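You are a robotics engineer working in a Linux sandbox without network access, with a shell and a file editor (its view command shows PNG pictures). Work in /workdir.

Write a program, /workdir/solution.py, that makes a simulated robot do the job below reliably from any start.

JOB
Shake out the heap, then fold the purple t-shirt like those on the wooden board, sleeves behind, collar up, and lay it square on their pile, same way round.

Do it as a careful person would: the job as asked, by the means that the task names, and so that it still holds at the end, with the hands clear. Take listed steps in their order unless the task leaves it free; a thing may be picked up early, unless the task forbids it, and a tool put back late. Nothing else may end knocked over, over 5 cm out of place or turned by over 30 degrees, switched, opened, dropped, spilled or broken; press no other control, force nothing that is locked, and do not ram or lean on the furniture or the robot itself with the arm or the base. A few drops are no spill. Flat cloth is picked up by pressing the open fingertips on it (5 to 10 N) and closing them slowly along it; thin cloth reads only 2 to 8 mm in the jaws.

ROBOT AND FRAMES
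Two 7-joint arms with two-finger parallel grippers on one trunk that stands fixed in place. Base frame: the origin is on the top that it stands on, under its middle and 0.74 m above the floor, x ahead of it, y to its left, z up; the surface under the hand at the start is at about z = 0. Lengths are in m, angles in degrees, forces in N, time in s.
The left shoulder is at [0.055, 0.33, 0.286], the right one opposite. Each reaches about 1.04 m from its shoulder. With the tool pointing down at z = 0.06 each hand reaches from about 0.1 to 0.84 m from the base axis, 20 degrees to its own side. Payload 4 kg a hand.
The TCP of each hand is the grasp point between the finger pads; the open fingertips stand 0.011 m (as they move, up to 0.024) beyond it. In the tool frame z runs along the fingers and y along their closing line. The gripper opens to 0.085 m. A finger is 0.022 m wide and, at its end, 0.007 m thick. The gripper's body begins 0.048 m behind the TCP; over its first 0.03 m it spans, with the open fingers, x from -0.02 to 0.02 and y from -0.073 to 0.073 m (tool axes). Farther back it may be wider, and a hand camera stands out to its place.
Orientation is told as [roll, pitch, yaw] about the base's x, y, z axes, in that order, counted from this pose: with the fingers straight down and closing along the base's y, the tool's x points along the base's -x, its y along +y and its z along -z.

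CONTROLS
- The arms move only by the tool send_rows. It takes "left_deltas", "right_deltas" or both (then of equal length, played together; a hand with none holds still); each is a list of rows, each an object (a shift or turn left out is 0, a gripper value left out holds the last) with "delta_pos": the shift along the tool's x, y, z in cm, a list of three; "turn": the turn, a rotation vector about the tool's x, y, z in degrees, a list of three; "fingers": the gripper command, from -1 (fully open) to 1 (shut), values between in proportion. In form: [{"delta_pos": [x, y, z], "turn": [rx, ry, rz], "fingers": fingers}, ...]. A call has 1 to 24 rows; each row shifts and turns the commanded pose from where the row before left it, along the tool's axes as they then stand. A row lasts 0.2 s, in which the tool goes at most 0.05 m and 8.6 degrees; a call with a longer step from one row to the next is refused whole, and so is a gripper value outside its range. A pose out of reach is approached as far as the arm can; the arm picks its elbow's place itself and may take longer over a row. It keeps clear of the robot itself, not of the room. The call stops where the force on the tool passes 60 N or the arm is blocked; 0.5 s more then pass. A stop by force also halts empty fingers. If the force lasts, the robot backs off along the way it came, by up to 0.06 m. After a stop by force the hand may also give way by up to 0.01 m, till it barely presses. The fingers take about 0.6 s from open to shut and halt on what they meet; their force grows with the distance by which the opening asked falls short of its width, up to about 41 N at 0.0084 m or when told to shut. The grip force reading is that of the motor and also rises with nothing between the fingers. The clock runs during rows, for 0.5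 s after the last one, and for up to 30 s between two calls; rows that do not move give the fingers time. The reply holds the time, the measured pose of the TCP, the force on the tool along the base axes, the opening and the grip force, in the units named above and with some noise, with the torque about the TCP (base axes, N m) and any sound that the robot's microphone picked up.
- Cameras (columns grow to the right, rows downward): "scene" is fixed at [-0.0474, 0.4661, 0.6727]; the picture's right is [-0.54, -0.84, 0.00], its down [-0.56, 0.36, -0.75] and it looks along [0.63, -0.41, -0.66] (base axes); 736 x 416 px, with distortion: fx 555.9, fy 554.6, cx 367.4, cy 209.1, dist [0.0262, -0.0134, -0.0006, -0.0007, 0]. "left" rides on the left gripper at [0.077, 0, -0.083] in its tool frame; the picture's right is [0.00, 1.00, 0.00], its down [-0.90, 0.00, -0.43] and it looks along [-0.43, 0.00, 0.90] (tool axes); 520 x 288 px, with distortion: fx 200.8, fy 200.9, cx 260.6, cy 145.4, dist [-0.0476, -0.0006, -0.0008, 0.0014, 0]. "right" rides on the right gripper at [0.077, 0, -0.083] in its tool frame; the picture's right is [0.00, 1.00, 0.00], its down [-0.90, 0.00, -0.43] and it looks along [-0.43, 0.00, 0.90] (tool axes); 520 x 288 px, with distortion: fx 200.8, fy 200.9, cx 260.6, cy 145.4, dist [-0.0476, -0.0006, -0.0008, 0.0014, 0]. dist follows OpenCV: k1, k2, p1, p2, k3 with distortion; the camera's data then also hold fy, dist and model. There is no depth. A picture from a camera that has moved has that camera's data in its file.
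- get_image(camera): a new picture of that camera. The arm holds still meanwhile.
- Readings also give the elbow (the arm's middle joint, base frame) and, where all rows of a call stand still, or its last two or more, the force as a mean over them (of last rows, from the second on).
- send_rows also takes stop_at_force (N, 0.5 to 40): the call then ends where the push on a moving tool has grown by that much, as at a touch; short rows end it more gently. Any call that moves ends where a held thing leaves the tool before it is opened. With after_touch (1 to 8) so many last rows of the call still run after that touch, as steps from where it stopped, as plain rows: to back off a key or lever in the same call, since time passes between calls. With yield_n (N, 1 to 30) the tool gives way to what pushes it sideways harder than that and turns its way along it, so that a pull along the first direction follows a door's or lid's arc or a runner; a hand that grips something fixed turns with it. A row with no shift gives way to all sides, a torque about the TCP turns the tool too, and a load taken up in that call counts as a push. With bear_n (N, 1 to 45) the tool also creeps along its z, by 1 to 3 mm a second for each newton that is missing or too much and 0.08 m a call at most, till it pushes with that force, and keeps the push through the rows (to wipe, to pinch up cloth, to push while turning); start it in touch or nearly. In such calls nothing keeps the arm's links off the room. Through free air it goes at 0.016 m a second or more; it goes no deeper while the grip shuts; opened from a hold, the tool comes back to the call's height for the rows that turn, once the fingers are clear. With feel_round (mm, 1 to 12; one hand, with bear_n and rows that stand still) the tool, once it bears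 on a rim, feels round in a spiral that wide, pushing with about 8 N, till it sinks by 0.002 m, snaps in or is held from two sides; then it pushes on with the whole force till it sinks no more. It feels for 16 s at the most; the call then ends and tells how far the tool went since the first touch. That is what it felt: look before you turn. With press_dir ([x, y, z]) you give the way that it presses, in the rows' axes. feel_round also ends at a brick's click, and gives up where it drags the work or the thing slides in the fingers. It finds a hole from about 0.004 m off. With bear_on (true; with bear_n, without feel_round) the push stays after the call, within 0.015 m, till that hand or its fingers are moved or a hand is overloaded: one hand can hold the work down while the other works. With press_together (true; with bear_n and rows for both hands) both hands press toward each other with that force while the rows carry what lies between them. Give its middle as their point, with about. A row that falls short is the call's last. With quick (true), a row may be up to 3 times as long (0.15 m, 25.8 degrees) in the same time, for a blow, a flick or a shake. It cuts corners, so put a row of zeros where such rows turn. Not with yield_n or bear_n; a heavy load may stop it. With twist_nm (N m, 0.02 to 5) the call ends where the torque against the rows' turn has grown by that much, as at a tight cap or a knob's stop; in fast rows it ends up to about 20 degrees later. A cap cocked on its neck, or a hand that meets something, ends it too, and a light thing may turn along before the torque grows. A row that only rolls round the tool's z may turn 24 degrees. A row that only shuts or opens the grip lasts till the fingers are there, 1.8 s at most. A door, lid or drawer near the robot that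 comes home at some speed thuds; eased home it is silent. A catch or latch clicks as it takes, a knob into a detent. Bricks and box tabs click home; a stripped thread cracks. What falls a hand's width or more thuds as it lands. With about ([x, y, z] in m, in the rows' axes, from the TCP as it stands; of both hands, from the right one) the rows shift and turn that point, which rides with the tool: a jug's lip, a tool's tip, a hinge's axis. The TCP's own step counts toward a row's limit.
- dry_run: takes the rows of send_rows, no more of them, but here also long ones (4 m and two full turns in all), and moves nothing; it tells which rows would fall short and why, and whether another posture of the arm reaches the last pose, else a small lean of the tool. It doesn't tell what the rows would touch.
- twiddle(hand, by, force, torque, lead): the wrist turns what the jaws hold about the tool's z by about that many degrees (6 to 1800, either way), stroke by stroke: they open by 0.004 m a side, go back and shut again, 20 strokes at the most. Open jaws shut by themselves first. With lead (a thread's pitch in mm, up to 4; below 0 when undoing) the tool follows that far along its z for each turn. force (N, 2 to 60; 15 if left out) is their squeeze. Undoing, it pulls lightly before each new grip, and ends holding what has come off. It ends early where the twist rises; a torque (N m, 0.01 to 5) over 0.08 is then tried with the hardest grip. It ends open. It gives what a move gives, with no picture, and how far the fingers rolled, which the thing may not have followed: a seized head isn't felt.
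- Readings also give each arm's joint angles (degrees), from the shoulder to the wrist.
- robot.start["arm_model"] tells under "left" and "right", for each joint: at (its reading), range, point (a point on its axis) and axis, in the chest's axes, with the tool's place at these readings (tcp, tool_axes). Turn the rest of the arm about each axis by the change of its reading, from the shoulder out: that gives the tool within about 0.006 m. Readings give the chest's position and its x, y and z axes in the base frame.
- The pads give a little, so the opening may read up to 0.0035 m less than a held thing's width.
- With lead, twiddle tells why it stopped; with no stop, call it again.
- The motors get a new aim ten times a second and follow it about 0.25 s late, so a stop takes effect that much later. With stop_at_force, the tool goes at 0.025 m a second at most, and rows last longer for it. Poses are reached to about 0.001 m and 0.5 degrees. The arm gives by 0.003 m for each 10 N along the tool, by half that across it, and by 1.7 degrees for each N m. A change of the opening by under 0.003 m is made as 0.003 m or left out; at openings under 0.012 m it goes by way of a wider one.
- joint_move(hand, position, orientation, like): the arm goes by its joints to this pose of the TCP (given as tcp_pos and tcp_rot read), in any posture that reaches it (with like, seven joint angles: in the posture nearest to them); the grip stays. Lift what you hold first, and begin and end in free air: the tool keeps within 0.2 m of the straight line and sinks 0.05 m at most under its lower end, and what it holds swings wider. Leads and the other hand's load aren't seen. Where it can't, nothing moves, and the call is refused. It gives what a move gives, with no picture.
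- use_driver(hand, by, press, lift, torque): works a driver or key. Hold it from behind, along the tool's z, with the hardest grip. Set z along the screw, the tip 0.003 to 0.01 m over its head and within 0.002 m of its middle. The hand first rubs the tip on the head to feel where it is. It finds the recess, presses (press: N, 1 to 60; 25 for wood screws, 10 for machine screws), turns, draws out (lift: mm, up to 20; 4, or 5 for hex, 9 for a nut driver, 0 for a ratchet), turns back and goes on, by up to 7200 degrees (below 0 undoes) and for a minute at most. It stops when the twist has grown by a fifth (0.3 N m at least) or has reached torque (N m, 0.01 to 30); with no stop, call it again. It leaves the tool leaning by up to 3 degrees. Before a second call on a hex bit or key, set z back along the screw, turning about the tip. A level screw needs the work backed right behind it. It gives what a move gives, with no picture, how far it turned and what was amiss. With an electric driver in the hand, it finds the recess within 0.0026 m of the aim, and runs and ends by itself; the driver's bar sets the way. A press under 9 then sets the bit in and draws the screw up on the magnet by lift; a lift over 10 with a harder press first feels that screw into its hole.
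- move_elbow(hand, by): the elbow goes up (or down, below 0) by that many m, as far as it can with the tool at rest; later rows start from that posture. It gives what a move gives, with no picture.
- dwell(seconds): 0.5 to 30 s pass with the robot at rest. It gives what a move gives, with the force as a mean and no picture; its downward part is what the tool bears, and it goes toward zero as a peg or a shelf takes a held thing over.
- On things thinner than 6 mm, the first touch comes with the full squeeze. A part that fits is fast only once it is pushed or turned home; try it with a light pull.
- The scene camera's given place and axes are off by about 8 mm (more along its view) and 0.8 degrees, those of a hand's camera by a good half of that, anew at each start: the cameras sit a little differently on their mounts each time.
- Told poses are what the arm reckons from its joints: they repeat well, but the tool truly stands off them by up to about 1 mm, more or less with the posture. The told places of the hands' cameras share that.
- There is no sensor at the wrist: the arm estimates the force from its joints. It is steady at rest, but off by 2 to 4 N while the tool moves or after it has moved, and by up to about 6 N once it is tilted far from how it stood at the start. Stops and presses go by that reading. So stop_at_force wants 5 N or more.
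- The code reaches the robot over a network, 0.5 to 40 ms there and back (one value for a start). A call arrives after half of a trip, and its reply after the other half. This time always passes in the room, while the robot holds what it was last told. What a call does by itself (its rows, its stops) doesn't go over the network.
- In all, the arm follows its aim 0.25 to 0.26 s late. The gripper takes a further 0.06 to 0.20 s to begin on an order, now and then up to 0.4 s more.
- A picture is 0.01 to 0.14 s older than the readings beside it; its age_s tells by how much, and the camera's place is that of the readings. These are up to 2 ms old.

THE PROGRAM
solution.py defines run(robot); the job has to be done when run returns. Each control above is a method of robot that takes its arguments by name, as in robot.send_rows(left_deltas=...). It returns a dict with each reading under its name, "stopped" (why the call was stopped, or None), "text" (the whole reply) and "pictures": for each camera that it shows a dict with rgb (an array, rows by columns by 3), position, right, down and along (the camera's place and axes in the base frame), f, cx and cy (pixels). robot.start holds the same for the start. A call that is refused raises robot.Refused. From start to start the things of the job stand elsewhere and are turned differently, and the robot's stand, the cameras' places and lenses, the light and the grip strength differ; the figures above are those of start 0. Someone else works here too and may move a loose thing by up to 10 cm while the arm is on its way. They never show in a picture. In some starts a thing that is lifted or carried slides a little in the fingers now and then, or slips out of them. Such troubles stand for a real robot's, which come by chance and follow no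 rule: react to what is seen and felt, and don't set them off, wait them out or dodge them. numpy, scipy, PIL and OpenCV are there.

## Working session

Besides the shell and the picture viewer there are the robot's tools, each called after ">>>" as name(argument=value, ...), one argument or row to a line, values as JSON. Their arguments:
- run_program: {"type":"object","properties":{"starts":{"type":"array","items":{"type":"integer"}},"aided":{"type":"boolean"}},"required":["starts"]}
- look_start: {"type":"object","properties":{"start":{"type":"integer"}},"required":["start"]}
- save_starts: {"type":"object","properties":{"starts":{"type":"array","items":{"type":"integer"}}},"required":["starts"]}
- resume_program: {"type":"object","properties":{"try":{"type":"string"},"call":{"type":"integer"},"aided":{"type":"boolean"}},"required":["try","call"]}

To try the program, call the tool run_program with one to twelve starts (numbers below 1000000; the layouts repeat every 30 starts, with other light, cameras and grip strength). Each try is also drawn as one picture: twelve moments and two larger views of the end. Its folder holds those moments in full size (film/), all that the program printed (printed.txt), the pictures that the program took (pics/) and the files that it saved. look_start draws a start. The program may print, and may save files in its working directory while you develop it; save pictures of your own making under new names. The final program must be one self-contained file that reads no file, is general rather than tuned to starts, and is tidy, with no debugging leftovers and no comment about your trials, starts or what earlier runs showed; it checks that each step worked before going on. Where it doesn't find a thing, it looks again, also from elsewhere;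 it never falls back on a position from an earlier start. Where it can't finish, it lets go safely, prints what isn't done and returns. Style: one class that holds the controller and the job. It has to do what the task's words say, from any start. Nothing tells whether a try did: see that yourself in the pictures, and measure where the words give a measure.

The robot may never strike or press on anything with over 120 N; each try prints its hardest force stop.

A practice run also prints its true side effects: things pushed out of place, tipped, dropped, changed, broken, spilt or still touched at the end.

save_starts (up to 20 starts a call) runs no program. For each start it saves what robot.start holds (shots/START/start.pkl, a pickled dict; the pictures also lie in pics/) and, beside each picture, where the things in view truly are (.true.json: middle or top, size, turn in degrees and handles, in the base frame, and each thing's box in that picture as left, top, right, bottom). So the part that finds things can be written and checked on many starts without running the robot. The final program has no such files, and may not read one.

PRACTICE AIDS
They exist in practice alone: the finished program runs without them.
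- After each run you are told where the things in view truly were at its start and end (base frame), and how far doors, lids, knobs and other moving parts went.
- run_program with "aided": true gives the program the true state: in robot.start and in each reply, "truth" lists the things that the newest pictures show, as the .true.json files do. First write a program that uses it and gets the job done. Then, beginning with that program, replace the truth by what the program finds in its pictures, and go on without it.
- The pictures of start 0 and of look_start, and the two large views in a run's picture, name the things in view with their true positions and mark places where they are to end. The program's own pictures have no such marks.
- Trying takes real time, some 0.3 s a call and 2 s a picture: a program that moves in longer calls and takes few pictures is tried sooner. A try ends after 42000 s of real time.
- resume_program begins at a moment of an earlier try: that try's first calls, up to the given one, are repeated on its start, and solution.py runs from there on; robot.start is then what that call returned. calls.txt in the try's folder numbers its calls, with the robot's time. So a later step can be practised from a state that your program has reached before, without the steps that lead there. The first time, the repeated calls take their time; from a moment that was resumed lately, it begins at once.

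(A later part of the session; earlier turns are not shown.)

>>> run_program(
  starts=[0],
  aided=true,
)

```text
start 0: the program ran to its end; ended at 6 s after 9 calls; force stops 0; side effects: none; picture: runs/003_start0/film.png
truly, at the start (base frame, m): daisy t-shirt middle [0.36, 0.194, 0.044], its own corners (two of the hem, then the upper outer ends) [[0.3, 0.12, 0.004], [0.354, 0.215, 0.002], [0.396, 0.046, 0.012], [0.269, 0.186, 0.001]], the middle of its top edge [0.46, 0.251, 0.004], 12% lying open
truly, at the end (base frame, m): daisy t-shirt middle [0.36, 0.194, 0.044], its own corners (two of the hem, then the upper outer ends) [[0.3, 0.12, 0.004], [0.354, 0.215, 0.002], [0.396, 0.046, 0.012], [0.269, 0.186, 0.001]], the middle of its top edge [0.46, 0.251, 0.004], 12% lying open
ight_gripper_force: 0.1
right_joint angles: [49.9, 21.9, -1.4, 40.3, 0.6, 117.5, 129.0]
right_elbow: [0.1649, -0.213, 0.676]
right hand out of reach, approached as far as the arm can: row 7 (row 7: joint 6 at its end (1 is at the shoulder); short by 0.038 m and 0.0 degrees)
right joints allow a turn about the tool's z of: [310.0, -50.0]
chest position: [0.0, -0.0, 0.286]
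chest axes: [[1.0, 0.0, 0.0], [0.0, 1.0, 0.0], [0.0, 0.0, 1.0]]
taken [{'name': 'daisy t-shirt', 'centre': [0.36, 0.194, 0.044], 'corners': [[0.35, 0.292, 0.062], [0.246, 0.179, 0.003], [0.421, 0.044, 0.007], [0.491, 0.184, 0.002]], 'top_z': 0.145, 'own_corners': [[0.3, 0.12, 0.004], [0.354, 0.215, 0.002], [0.396, 0.046, 0.012], [0.269, 0.186, 0.001]], 'lies_open': 0.12, 'neck': [0.46, 0.251, 0.004]}]
right None [0.3334, 0.0058, 0.5133] [0.5, 0.3, -0.1] [49.6, 21.4, -1.5, 41.2, 0.0, 117.2, 129.0] [0.163, -0.2171, 0.678] []
[{'name': 'daisy t-shirt', 'centre': [0.36, 0.194, 0.044], 'corners': [[0.35, 0.292, 0.062], [0.246, 0.179, 0.003], [0.421, 0.044, 0.007], [0.491, 0.184, 0.002]], 'top_z': 0.145, 'own_corners': [[0.3, 0.12, 0.004], [0.354, 0.215, 0.002], [0.396, 0.046, 0.012], [0.269, 0.186, 0.001]], 'lies_open': 0.12, 'neck': [0.46, 0.251, 0.004]}]
right None [0.3325, 0.0041, 0.5124] [0.4, 1.0, 0.5] [49.1, 21.5, -1.7, 41.2, -0.4, 117.6, 129.6] [0.165, -0.2171, 0.6768] []
[{'name': 'daisy t-shirt', 'centre': [0.36, 0.194, 0.044], 'corners': [[0.35, 0.292, 0.062], [0.246, 0.179, 0.003], [0.421, 0.044, 0.007], [0.491, 0.184, 0.002]], 'top_z': 0.145, 'own_corners': [[0.3, 0.12, 0.004], [0.354, 0.215, 0.002], [0.396, 0.046, 0.012], [0.269, 0.186, 0.001]], 'lies_open': 0.12, 'neck': [0.46, 0.251, 0.004]}]
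left None [0.2735, 0.2845, 0.4527] [-1.6, 15.4, 18.1] [-95.7, -16.6, -70.1, 83.3, -16.3, 117.5, -175.4] [0.0631, 0.2039, 0.6869] []
[{'name': 'daisy t-shirt', 'centre': [0.36, 0.194, 0.044], 'corners': [[0.35, 0.292, 0.062], [0.246, 0.179, 0.003], [0.421, 0.044, 0.007], [0.491, 0.184, 0.002]], 'top_z': 0.145, 'own_corners': [[0.3, 0.12, 0.004], [0.354, 0.215, 0.002], [0.396, 0.046, 0.012], [0.269, 0.186, 0.001]], 'lies_open': 0.12, 'neck': [0.46, 0.251, 0.004]}]
[{'name': 'daisy t-shirt', 'centre': [0.36, 0.194, 0.044], 'corners': [[0.35, 0.292, 0.062], [0.246, 0.179, 0.003], [0.421, 0.044, 0.007], [0.491, 0.184, 0.002]], 'top_z': 0.145, 'own_corners': [[0.3, 0.12, 0.004], [0.354, 0.215, 0.002], [0.396, 0.046, 0.012], [0.269, 0.186, 0.001]], 'lies_open': 0.12, 'neck': [0.46, 0.251, 0.004]}]
```

View /workdir/runs/003_start0/film.png

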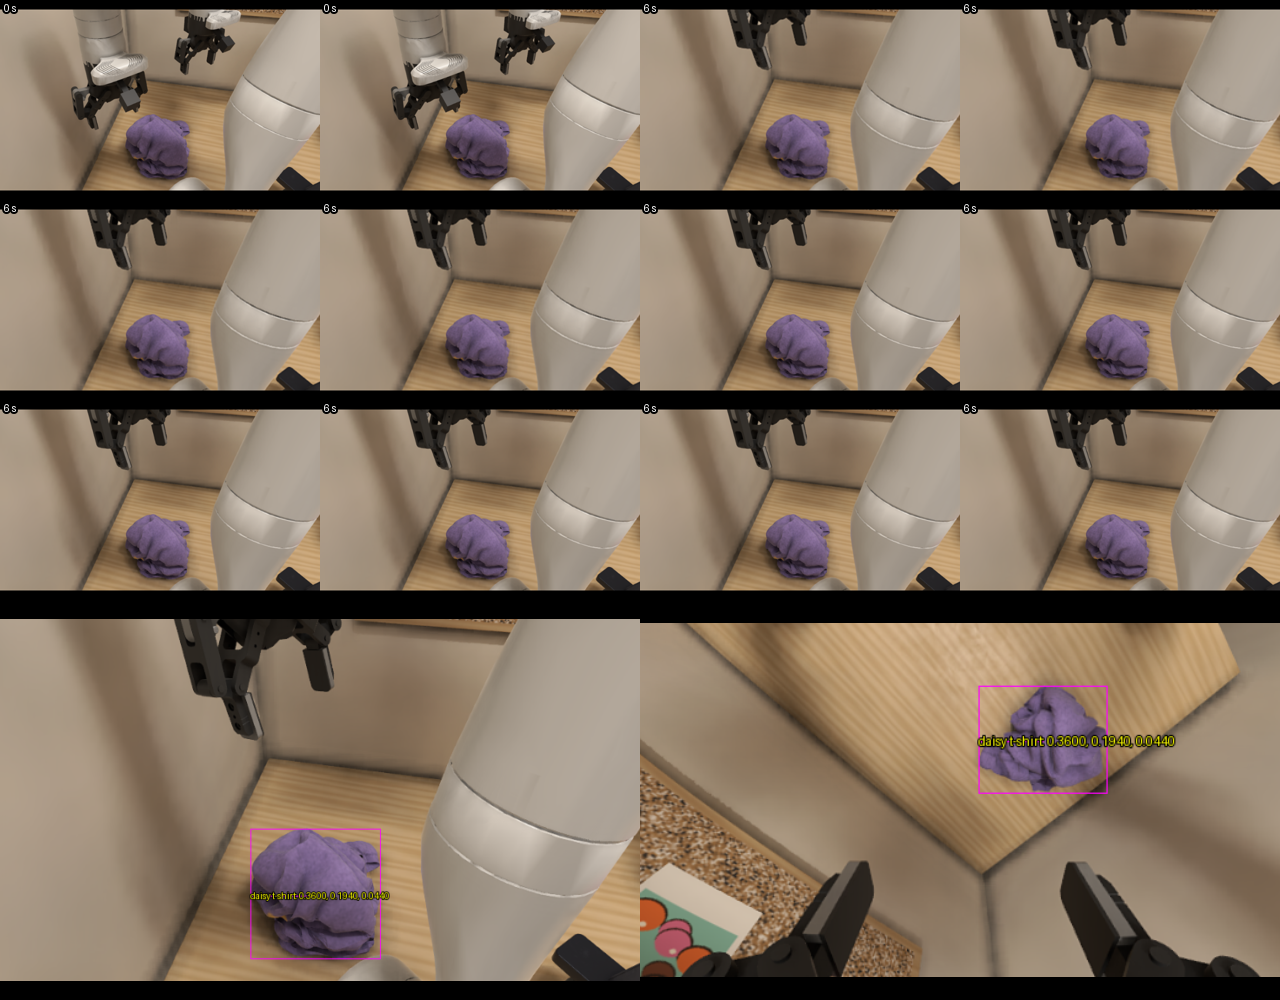

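```bash
cd /workdir; ls -R runs/003_start0; cat runs/003_start0/calls.txt; head -c 2500 runs/003_start0/printed.txt
```

```text
runs/003_start0:
calls.txt
film
film.png
pics
printed.txt
solution.py

runs/003_start0/film:
00_0s.png
01_0s.png
02_6s.png
03_6s.png
04_6s.png
05_6s.png
06_6s.png
07_6s.png
08_6s.png
09_6s.png
10_6s.png
11_6s.png

runs/003_start0/pics:
000_left.json
000_left.png
000_right.json
000_right.png
000_scene.json
000_scene.png
002_right.json
002_right.png
004_right.json
004_right.png
006_right.json
006_right.png
009_left.json
009_left.png
010_scene.json
010_scene.png
1 1.9 s send_rows
2 1.9 s get_image
3 2.7 s send_rows
4 2.7 s get_image
5 3.4 s send_rows
6 3.4 s get_image
7 5.5 s send_rows
8 5.5 s get_image
9 5.5 s get_image
[{'name': 'daisy t-shirt', 'centre': [0.36, 0.194, 0.044], 'corners': [[0.35, 0.292, 0.062], [0.246, 0.179, 0.003], [0.421, 0.044, 0.007], [0.491, 0.184, 0.002]], 'top_z': 0.145, 'own_corners': [[0.3, 0.12, 0.004], [0.354, 0.215, 0.002], [0.396, 0.046, 0.012], [0.269, 0.186, 0.001]], 'lies_open': 0.12, 'neck': [0.46, 0.251, 0.004]}]
right None [0.3359, 0.0081, 0.5133] [0.2, -0.2, 0.0] [49.9, 21.9, -1.4, 40.3, 0.6, 117.5, 129.0] [0.1649, -0.213, 0.676] []
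time_s: 1.9
left_tcp_pos: [0.311, 0.3388, 0.2988]
left_tcp_rot: [0.0, 0.0, 0.0]
left_wrist_force: [-0.2, 0.0, 0.2]
left_wrist_torque: [-0.01, -0.04, 0.01]
left_grip_width: 0.0851
left_gripper_force: 0.0
left_joint angles: [-94.7, -24.5, -62.3, 112.9, -21.9, 79.8, -141.2]
left_elbow: [0.0659, 0.15, 0.666]
right_tcp_pos: [0.3359, 0.0081, 0.5133]
right_tcp_rot: [0.2, -0.2, 0.0]
right_wrist_force: [-1.4, -3.0, 2.4]
right_wrist_torque: [0.55, -0.29, -0.04]
right_grip_width: 0.0851
right_gripper_force: 0.1
right_joint angles: [49.9, 21.9, -1.4, 40.3, 0.6, 117.5, 129.0]
right_elbow: [0.1649, -0.213, 0.676]
right hand out of reach, approached as far as the arm can: row 7 (row 7: joint 6 at its end (1 is at the shoulder); short by 0.038 m and 0.0 degrees)
right joints allow a turn about the tool's z of: [310.0, -50.0]
chest position: [0.0, -0.0, 0.286]
chest axes: [[1.0, 0.0, 0.0], [0.0, 1.0, 0.0], [0.0, 0.0, 1.0]]
taken [{'name': 'daisy t-shirt', 'centre': [0.36, 0.194, 0.044], 'corners': [[0.35, 0.292, 0.062], [0.246, 0.179, 0.003], [0.421, 0.044, 0.007], [0.491, 0.184, 0.002]], 'top_z': 0.145, 'own_corners': [[0.3, 0.12, 0.004], [0.354, 0.215, 0.002], [0.396, 0.046, 0.012], [0.269, 0.186, 0.001]], 'lies_open': 0.12, 'neck': [0.46, 0.251, 0.004]}]
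right None [0.3334, 0.0058, 0.5133] [0.5, 0.3, -0.1] [49.6, 21.4, -1.5, 41.2, 0.0, 117.2, 129.0] [0.163, -0.2171, 0.678] []
[{'name': 'daisy t-shirt', 'centre': [0.36, 0.194, 0.044], 'corners': [[0.35, 0.292, 0.062], [0.246, 0.179, 0.003], [0.421, 0.044, 0.007], [0.491, 0.184, 0.002]], 'top_z': 0.145, 'own_corners': [[0.3, 0.12, 0.004], [0.354, 0.215, 0.002], [0.396, 0.046, 0.012], [0.269, 0.186, 0.001]], 'lies_open': 0.12, 'neck': [0.46, 0.251, 0.004]}]
right None [0.3325, 0.0041, 0.5124] [0.4, 1.0, 0.5] [49.1, 21.5, -1.7, 41.2, -0.4, 117.6, 129.6] [0.165, -0.2171, 0.6768] []
[{'name': 'daisy t-shirt', 'centre': [0.36, 0.194, 0.044], 'corners': [[0.35, 0.292, 0.062], [0.246, 0.179, 0.003], [0.421, 0.044, 0.007], [0.491, 0.184, 0.002]], 'top_z': 0.145, 'own_corners': [[
```

```bash
mkdir -p /workdir/dev; cd /workdir; cat > dev/geo.py <<'EOF'
import numpy as np, json, pickle, cv2
from PIL import Image
def load(png):
    d=json.load(open(png[:-4]+'.json')); d={k:(np.array(v) if isinstance(v,list) else v) for k,v in d.items()}
    d['rgb']=np.array(Image.open(png).convert('RGB')); return d
def project(c,P):
    P=np.asarray(P,float)-c['position']
    z=P@c['along']; x=P@c['right']/z; y=P@c['down']/z
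    k1,k2,p1,p2,k3=c['dist']; r2=x*x+y*y
    g=1+k1*r2+k2*r2**2+k3*r2**3
    xd=x*g+2*p1*x*y+p2*(r2+2*x*x); yd=y*g+p1*(r2+2*y*y)+2*p2*x*y
    u=c['f']*xd+c['cx']; v=c['fy']*yd+c['cy']
    bad=(z<0.01)|(r2>(3.5 if c['f']<300 else 1))
    return np.stack([np.where(bad,-1e4,u),np.where(bad,-1e4,v)],-1)
def rays(c,uv):
    uv=np.asarray(uv,float); K=np.array([[c['f'],0,c['cx']],[0,c['fy'],c['cy']],[0,0,1]])
    n=cv2.undistortPointsIter(uv.reshape(-1,1,2),K,np.array(c['dist'],float),None,None,(3,30,1e-9)).reshape(uv.shape)
    return n[...,:1]*c['right']+n[...,1:]*c['down']+c['along']
def onplane(c,uv,z=0):
    d=rays(c,uv); t=(z-c['position'][2])/d[...,2]
    return c['position']+d*t[...,None]
def top(c,z=0,x=(-0.8,0.9),y=(-0.9,0.8),res=0.002):
    xs=np.arange(x[1],x[0],-res); ys=np.arange(y[1],y[0],-res)
    X,Y=np.meshgrid(xs,ys,indexing='ij')
    uv=project(c,np.stack([X,Y,np.full_like(X,z)],-1)).astype(np.float32)
    return cv2.remap(c['rgb'],uv[...,0],uv[...,1],cv2.INTER_LINEAR)
def grid(im,x=(-0.8,0.9),y=(-0.9,0.8),res=0.002,step=0.1):
    im=im.copy()
    for a in np.arange(np.ceil(x[0]/step)*step,x[1],step):
        r=int(round((x[1]-a)/res)); 
        if 0<=r<im.shape[0]: im[r]=im[r]*0.6+np.array([0,100,100]); cv2.putText(im,'%.1f'%a,(2,r),0,0.4,(255,255,0))
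    for a in np.arange(np.ceil(y[0]/step)*step,y[1],step):
        r=int(round((y[1]-a)/res)); 
        if 0<=r<im.shape[1]: im[:,r]=im[:,r]*0.6+np.array([0,100,100]); cv2.putText(im,'%.1f'%a,(r,12),0,0.4,(255,255,0))
    return im
EOF
python3 -c "
import sys; sys.path.insert(0,'dev')
from geo import *
ims=[grid(top(load(p))) for p in ['shots/19/pics/000_scene.png','runs/003_start0/pics/006_right.png','runs/003_start0/pics/009_left.png','shots/8/pics/000_scene.png']]
Image.fromarray(np.vstack([np.hstack(ims[:2]),np.hstack(ims[2:])])).save('pics/m.png')
"
```

```text
(no output)
```

View /workdir/pics/m.png

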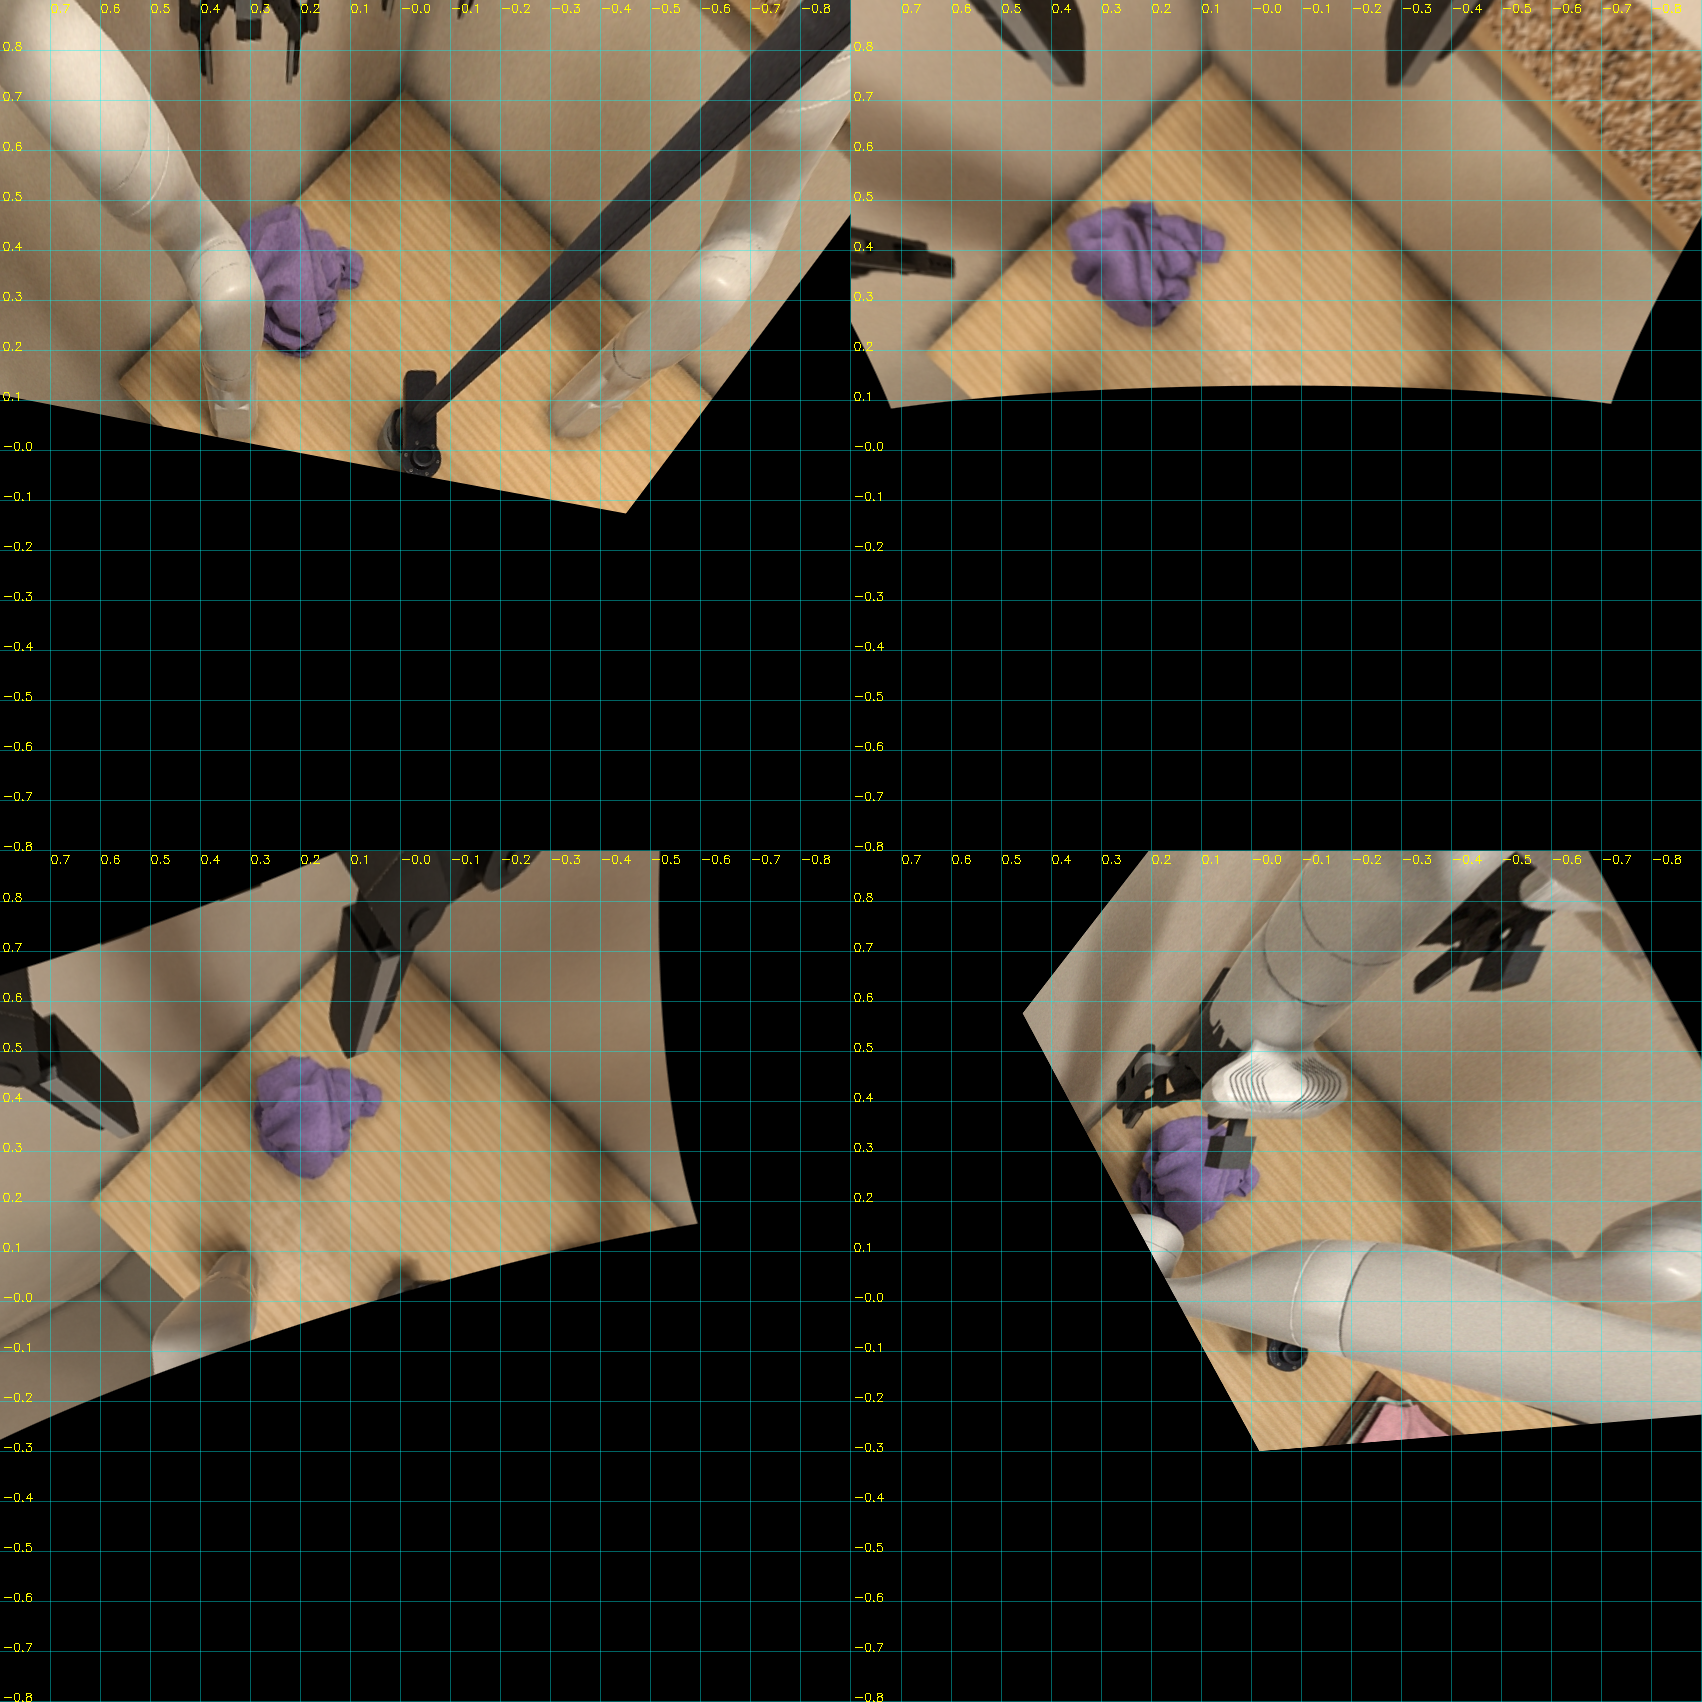

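```bash
cd /workdir; cat > dev/kin.py <<'EOF'
import numpy as np, pickle
from scipy.spatial.transform import Rotation as Rot
R0=np.diag([-1.,1.,-1.])
def Rm(rpy): return Rot.from_euler('xyz',rpy,degrees=True).as_matrix()@R0
def rpy(R): return Rot.from_matrix(R@R0).as_euler('xyz',degrees=True)
def rod(a,t):
    K=np.array([[0,-a[2],a[1]],[a[2],0,-a[0]],[-a[1],a[0],0]])
    return np.eye(3)+np.sin(t)*K+(1-np.cos(t))*K@K
class Arm:
    def __init__(s,start,h):
        m=start['arm_model'][h]; c=np.array(start['chest position'])
        s.q0=np.array(m['at']); s.rng=np.array(m['range']); s.pt=np.array(m['point'])+c
        s.ax=np.array(m['axis']); s.ax/=np.linalg.norm(s.ax,axis=1)[:,None]
        s.tcp=np.array(m['tcp'])+c; s.Rt=Rot.from_matrix(np.array(m['tool_axes']).T).as_matrix()
    def fk(s,q):
        R=np.eye(3);t=np.zeros(3);P=[];A=[]
        for i in range(7):
            P.append(R@s.pt[i]+t);A.append(R@s.ax[i])
            Ri=rod(s.ax[i],np.radians(q[i]-s.q0[i]))
            t=t+R@(s.pt[i]-Ri@s.pt[i]);R=R@Ri
        return R@s.tcp+t,R@s.Rt,np.array(P),np.array(A)
    def ik(s,p,R,q,it=100):
        q=np.array(q,float)
        for _ in range(it):
            t,Rt,P,A=s.fk(q)
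            e=np.r_[p-t,0.3*Rot.from_matrix(R@Rt.T).as_rotvec()]
            if np.linalg.norm(e)<1e-4: return q,True
            J=np.vstack([np.cross(A,t-P).T,0.3*A.T])
            for k in range(3):
                dq=np.degrees(J.T@np.linalg.solve(J@J.T+1e-4*np.eye(6),e))
                lim=((q>=s.rng[:,1]-1e-6)&(dq>0))|((q<=s.rng[:,0]+1e-6)&(dq<0))
                if not lim.any(): break
                J[:,lim]=0
            dq*=min(1,15/np.abs(dq).max())
            q=np.clip(q+dq,s.rng[:,0],s.rng[:,1])
        return q,False
if __name__=='__main__':
    np.set_printoptions(precision=4,suppress=True)
    for i in (0,1,5):
        st=pickle.load(open(f'shots/{i}/start.pkl','rb'))
        for h in ('left','right'):
            a=Arm(st,h); t,R,P,A=a.fk(np.zeros(7)); print(h,t,'\n',R,'\n',np.hstack([P,A]))
EOF
python3 dev/kin.py | head -52
cat > solution.py <<'EOF'
import numpy as np, json, pickle
from scipy.spatial.transform import Rotation as Rot
R0=np.diag([-1.,1.,-1.])
def Rm(rpy): return Rot.from_euler('xyz',rpy,degrees=True).as_matrix()@R0
class C:
    def __init__(s,robot):
        s.r=robot; s.last=robot.start
    def pose(s,h): return np.array(s.last[h+'_tcp_pos']),Rm(s.last[h+'_tcp_rot'])
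    def go(s,h,p,R):
        p0,Ra=s.pose(h); p=np.array(p,float)
        rv=Rot.from_matrix(Ra.T@R).as_rotvec()
        n=int(max(np.linalg.norm(p-p0)/0.04,np.degrees(np.linalg.norm(rv))/8,0))+1
        rows=[];Rc=Ra
        for i in range(n):
            rows.append(dict(delta_pos=list(Rc.T@(p-p0)/n*100),turn=list(np.degrees(rv)/n)))
            Rc=Rc@Rot.from_rotvec(rv/n).as_matrix()
        for i in range(0,n,24):
            s.last=s.r.send_rows(**{h+'_deltas':rows[i:i+24]})
        print(h,s.last['stopped'],s.last[h+'_tcp_pos'],s.last[h+'_tcp_rot'],s.last[h+'_joint angles'],s.last[h+'_elbow'],[l for l in s.last['text'].split('\n') if 'reach' in l])
    def pic(s,h):
        r=s.r.get_image(camera=h); print([t for t in r.get('truth') if 'daisy' not in t['name']])
def run(robot):
    c=C(robot)
    c.go('right',[0.36,0.0,0.42],Rm([0,0,90]))
    c.go('right',[0.36,0.0,0.42],Rm([0,0,170]))
    c.pic('right')
    c.go('right',[0.30,-0.02,0.42],Rm([0,-25,180]))
    c.pic('right')
    c.go('right',[0.25,-0.05,0.45],Rm([0,-45,200]))
    c.pic('right')
    c.go('right',[0.25,-0.05,0.5],Rm([0,-70,200]))
    c.pic('right')
    c.pic('scene')
EOF
```

```text
left [0.0601 0.3287 1.3308] 
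 [[-1.      0.0001  0.0001]
 [-0.0001 -1.     -0.0001]
 [ 0.0001 -0.0001  1.    ]] 
 [[ 0.06    0.33    0.1577  0.      0.     -1.    ]
 [ 0.06    0.3354  0.286  -0.      1.      0.    ]
 [ 0.0601  0.3418  0.4964  0.0001  0.      1.    ]
 [ 0.0601  0.3353  0.7069 -0.0001  1.     -0.    ]
 [ 0.0601  0.3289  0.9153  0.0001 -0.      1.    ]
 [ 0.0601  0.3288  1.0213 -0.0002  1.      0.0001]
 [ 0.0602  0.3286  1.1888  0.0001 -0.0001  1.    ]]
right [ 0.06   -0.3287  1.3307] 
 [[-1.      0.0002  0.0001]
 [-0.0002 -1.     -0.    ]
 [ 0.0001 -0.      1.    ]] 
 [[ 0.06   -0.33    0.1577  0.      0.      1.    ]
 [ 0.06   -0.3353  0.286   0.      1.      0.    ]
 [ 0.06   -0.3418  0.4964 -0.0001 -0.     -1.    ]
 [ 0.0599 -0.3354  0.7068 -0.0001  1.     -0.    ]
 [ 0.0599 -0.329   0.9153 -0.0001  0.     -1.    ]
 [ 0.06   -0.3289  1.0212 -0.0001  1.      0.    ]
 [ 0.0601 -0.3287  1.1886 -0.0001  0.     -1.    ]]
left [0.0598 0.3285 1.3302] 
 [[-1.     -0.0002 -0.    ]
 [ 0.0002 -1.     -0.    ]
 [-0.     -0.      1.    ]] 
 [[ 0.0599  0.3299  0.1573  0.      0.     -1.    ]
 [ 0.0599  0.3353  0.2856 -0.      1.      0.    ]
 [ 0.0599  0.3416  0.4961 -0.     -0.      1.    ]
 [ 0.0599  0.3352  0.7064 -0.0001  1.      0.    ]
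 [ 0.06    0.3289  0.9149 -0.     -0.0001  1.    ]
 [ 0.0599  0.3287  1.0207  0.      1.      0.0001]
 [ 0.0599  0.3285  1.1882 -0.     -0.      1.    ]]
right [ 0.0597 -0.3288  1.3302] 
 [[-1.      0.0001 -0.0002]
 [-0.0001 -1.     -0.0001]
 [-0.0002 -0.0001  1.    ]] 
 [[ 0.0599 -0.3301  0.1573  0.      0.      1.    ]
 [ 0.0599 -0.3355  0.2856 -0.0001  1.      0.    ]
 [ 0.0598 -0.3419  0.496   0.     -0.     -1.    ]
 [ 0.0598 -0.3354  0.7064 -0.0002  1.     -0.    ]
 [ 0.0598 -0.3291  0.9148  0.0001 -0.     -1.    ]
 [ 0.0598 -0.3289  1.0207 -0.0002  1.      0.    ]
 [ 0.0598 -0.3288  1.1882  0.0002  0.0001 -1.    ]]
left [0.0601 0.3288 1.3303] 
 [[-1.      0.      0.0001]
 [-0.     -1.      0.0001]
 [ 0.0001  0.0001  1.    ]] 
 [[ 0.06    0.3301  0.1574  0.      0.     -1.    ]
 [ 0.06    0.3355  0.2857 -0.0001  1.      0.    ]
 [ 0.06    0.3418  0.4961  0.0001  0.      1.    ]
 [ 0.06    0.3355  0.7065 -0.0001  1.      0.    ]
```

>>> run_program(
  starts=[0],
  aided=true,
)

```text
start 0: the program ran to its end; ended at 7 s after 10 calls; force stops 0; side effects: none; picture: runs/004_start0/film.png
truly, at the start (base frame, m): daisy t-shirt middle [0.36, 0.194, 0.044], its own corners (two of the hem, then the upper outer ends) [[0.3, 0.12, 0.004], [0.354, 0.215, 0.002], [0.396, 0.046, 0.012], [0.269, 0.186, 0.001]], the middle of its top edge [0.46, 0.251, 0.004], 12% lying open
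truly, at the end (base frame, m): daisy t-shirt middle [0.36, 0.194, 0.044], its own corners (two of the hem, then the upper outer ends) [[0.3, 0.12, 0.004], [0.354, 0.215, 0.002], [0.396, 0.046, 0.012], [0.269, 0.186, 0.001]], the middle of its top edge [0.46, 0.251, 0.004], 12% lying open
right stopped in row 12 (right hand): the arm was blocked (upper arm on something outside); the commanded pose is now the measured one [0.3612, 0.0084, 0.4027] [-0.8, -0.5, 76.3] [11.2, 38.5, -84.7, 64.6, 41.1, 106.0, 175.6] [0.3139, -0.291, 0.619] ['right hand out of reach, approached as far as the arm can: row 12 (row 12: joint 6, 7 at its end (1 is at the shoulder); short by 0.008 m and 4.0 degrees)']
right stopped in row 2 (right hand): the arm was blocked; the commanded pose is now the measured one [0.3609, 0.0073, 0.4066] [-1.5, -0.5, 77.1] [11.3, 38.7, -86.0, 64.4, 42.4, 106.9, 175.7] [0.3149, -0.29, 0.6179] ['right hand out of reach, approached as far as the arm can: row 2 (row 2: joint 6, 7 at its end (1 is at the shoulder); short by 0.002 m and 4.0 degrees)']
[]
right stopped in row 2 (right hand): the arm was blocked (upper arm on something outside); the commanded pose is now the measured one [0.356, 0.008, 0.4154] [-2.4, -1.2, 78.7] [11.3, 38.7, -89.0, 64.5, 44.1, 108.0, 175.6] [0.3161, -0.2909, 0.618] []
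[]
right stopped in row 2 (right hand): the arm was blocked (upper arm on something outside); the commanded pose is now the measured one [0.3499, 0.0081, 0.424] [-3.1, -1.9, 80.4] [11.2, 38.8, -91.8, 64.5, 45.4, 109.0, 175.6] [0.3159, -0.2921, 0.618] []
[]
right stopped in row 2 (right hand): the arm was blocked (upper arm on something outside); the commanded pose is now the measured one [0.3472, 0.0084, 0.429] [-3.5, -2.4, 81.1] [11.1, 38.8, -93.2, 64.5, 46.1, 109.5, 175.5] [0.3159, -0.2921, 0.618] []
[]
[]
```

```bash
cd /workdir; python3 - <<'EOF'
s=open('solution.py').read()
s=s[:s.index('def run')]+'''def run(robot):
    c=C(robot)
    c.go('right',[0.36,0.0,0.42],Rm([0,0,-90]))
    c.go('right',[0.36,0.0,0.42],Rm([0,0,-170]))
    c.pic('right')
    c.go('right',[0.30,-0.02,0.42],Rm([0,-25,-170]))
    c.pic('right')
    c.go('right',[0.25,-0.05,0.42],Rm([0,-45,-160]))
    c.pic('right')
    c.go('left',[0.30,0.25,0.42],Rm([0,0,-90]))
    c.go('left',[0.28,0.20,0.42],Rm([0,-25,-130]))
    c.pic('left')
    c.go('left',[0.22,0.18,0.42],Rm([0,-45,-140]))
    c.pic('left')
    c.pic('scene')
'''
open('solution.py','w').write(s)
EOF
```

```text
(no output)
```

>>> run_program(
  starts=[0],
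  aided=true,
)

```text
start 0: the program ran to its end; ended at 16 s after 13 calls; force stops 0; side effects: none; picture: runs/005_start0/film.png
truly, at the start (base frame, m): daisy t-shirt middle [0.36, 0.194, 0.044], its own corners (two of the hem, then the upper outer ends) [[0.3, 0.12, 0.004], [0.354, 0.215, 0.002], [0.396, 0.046, 0.012], [0.269, 0.186, 0.001]], the middle of its top edge [0.46, 0.251, 0.004], 12% lying open
truly, at the end (base frame, m): daisy t-shirt middle [0.36, 0.194, 0.044], its own corners (two of the hem, then the upper outer ends) [[0.3, 0.12, 0.004], [0.354, 0.215, 0.002], [0.396, 0.046, 0.012], [0.269, 0.186, 0.001]], the middle of its top edge [0.46, 0.251, 0.004], 12% lying open
right None [0.3599, -0.0002, 0.4202] [0.3, 0.1, -89.9] [59.6, 18.5, 18.8, 63.9, -5.8, 98.2, 47.6] [0.1339, -0.216, 0.684] []
right None [0.3597, -0.0002, 0.4197] [-0.1, -0.6, -170.4] [68.0, 20.1, 33.7, 63.7, -11.4, 99.7, -28.2] [0.1211, -0.1951, 0.6799] []
[]
right None [0.3003, -0.0206, 0.42] [0.1, -24.6, -169.6] [42.4, 25.8, 0.6, 57.4, -14.4, 117.4, -35.7] [0.199, -0.21, 0.6651] []
[]
right None [0.2822, -0.0318, 0.4193] [-1.0, -30.6, -167.0] [21.2, 30.9, -39.8, 58.6, -4.0, 117.5, -48.8] [0.2611, -0.2599, 0.6491] ['right hand out of reach, approached as far as the arm can: row 2 (row 2: joint 6 at its end (1 is at the shoulder); short by 0.018 m and 9.0 degrees)']
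[]
left None [0.2994, 0.2503, 0.4207] [0.2, -0.1, -90.3] [-54.5, -15.3, -50.9, 92.1, -12.0, 97.3, -86.7] [-0.013, 0.24, 0.6901] []
left None [0.2807, 0.1994, 0.4201] [-0.1, -25.2, -129.8] [-43.5, 0.3, -48.4, 91.0, -20.7, 103.1, -57.3] [0.0529, 0.3341, 0.7071] []
[]
left None [0.2194, 0.1801, 0.4193] [-0.1, -44.9, -139.5] [-43.0, 5.6, -48.2, 98.6, -28.4, 109.0, -48.5] [0.0821, 0.36, 0.705] []
[]
[]
```

```bash
cd /workdir; ls runs/005_start0/pics; cat > dev/mont.py <<'EOF'
import sys,glob
from PIL import Image, ImageDraw
def mont(files,out,cols=3,w=None):
    ims=[Image.open(f).convert('RGB') for f in files]
    w=w or max(i.width for i in ims)
    ims=[i.resize((w,int(i.height*w/i.width)),Image.LANCZOS) for i in ims]
    h=max(i.height for i in ims)
    W=Image.new('RGB',(w*cols,h*((len(ims)+cols-1)//cols)))
    d=ImageDraw.Draw(W)
    for j,(i,f) in enumerate(zip(ims,files)):
        W.paste(i,((j%cols)*w,(j//cols)*h)); d.text(((j%cols)*w+2,(j//cols)*h+2),f.split('/')[-1][:-4],fill=(255,255,0))
    W.save(out)
if __name__=='__main__':
    mont(sys.argv[3:],'/workdir/pics/m.png',int(sys.argv[1]),int(sys.argv[2]))
EOF
python3 dev/mont.py 3 520 $(ls runs/005_start0/pics/*.png | grep -v 000_)
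```

```text
000_left.json
000_left.png
000_right.json
000_right.png
000_scene.json
000_scene.png
004_right.json
004_right.png
006_right.json
006_right.png
008_right.json
008_right.png
012_left.json
012_left.png
014_left.json
014_left.png
015_scene.json
015_scene.png
```

View /workdir/pics/m.png

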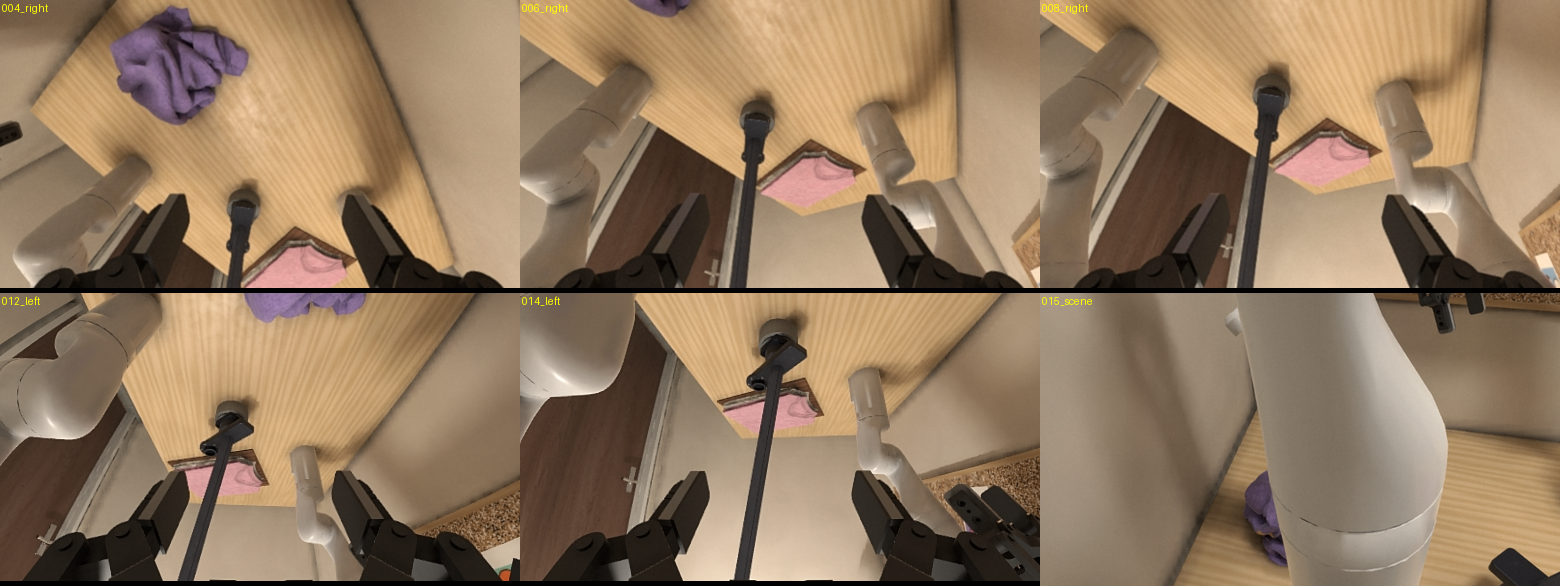

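```bash
cd /workdir; python3 -c "
import sys; sys.path.insert(0,'dev')
from geo import *
ims=[grid(top(load('runs/005_start0/pics/'+p+'.png'),z=z)) for p,z in [('004_right',0),('008_right',0),('012_left',0),('014_left',0.0)]]
Image.fromarray(np.vstack([np.hstack(ims[:2]),np.hstack(ims[2:])])).save('pics/m.png')
a=[Image.open('runs/005_start0/pics/'+p+'.png').resize((1040,576),Image.BICUBIC) for p in ('008_right','014_left')]
W=Image.new('RGB',(1040,1152));W.paste(a[0],(0,0));W.paste(a[1],(0,576));W.save('pics/m2.png')
"
```

```text
(no output)
```

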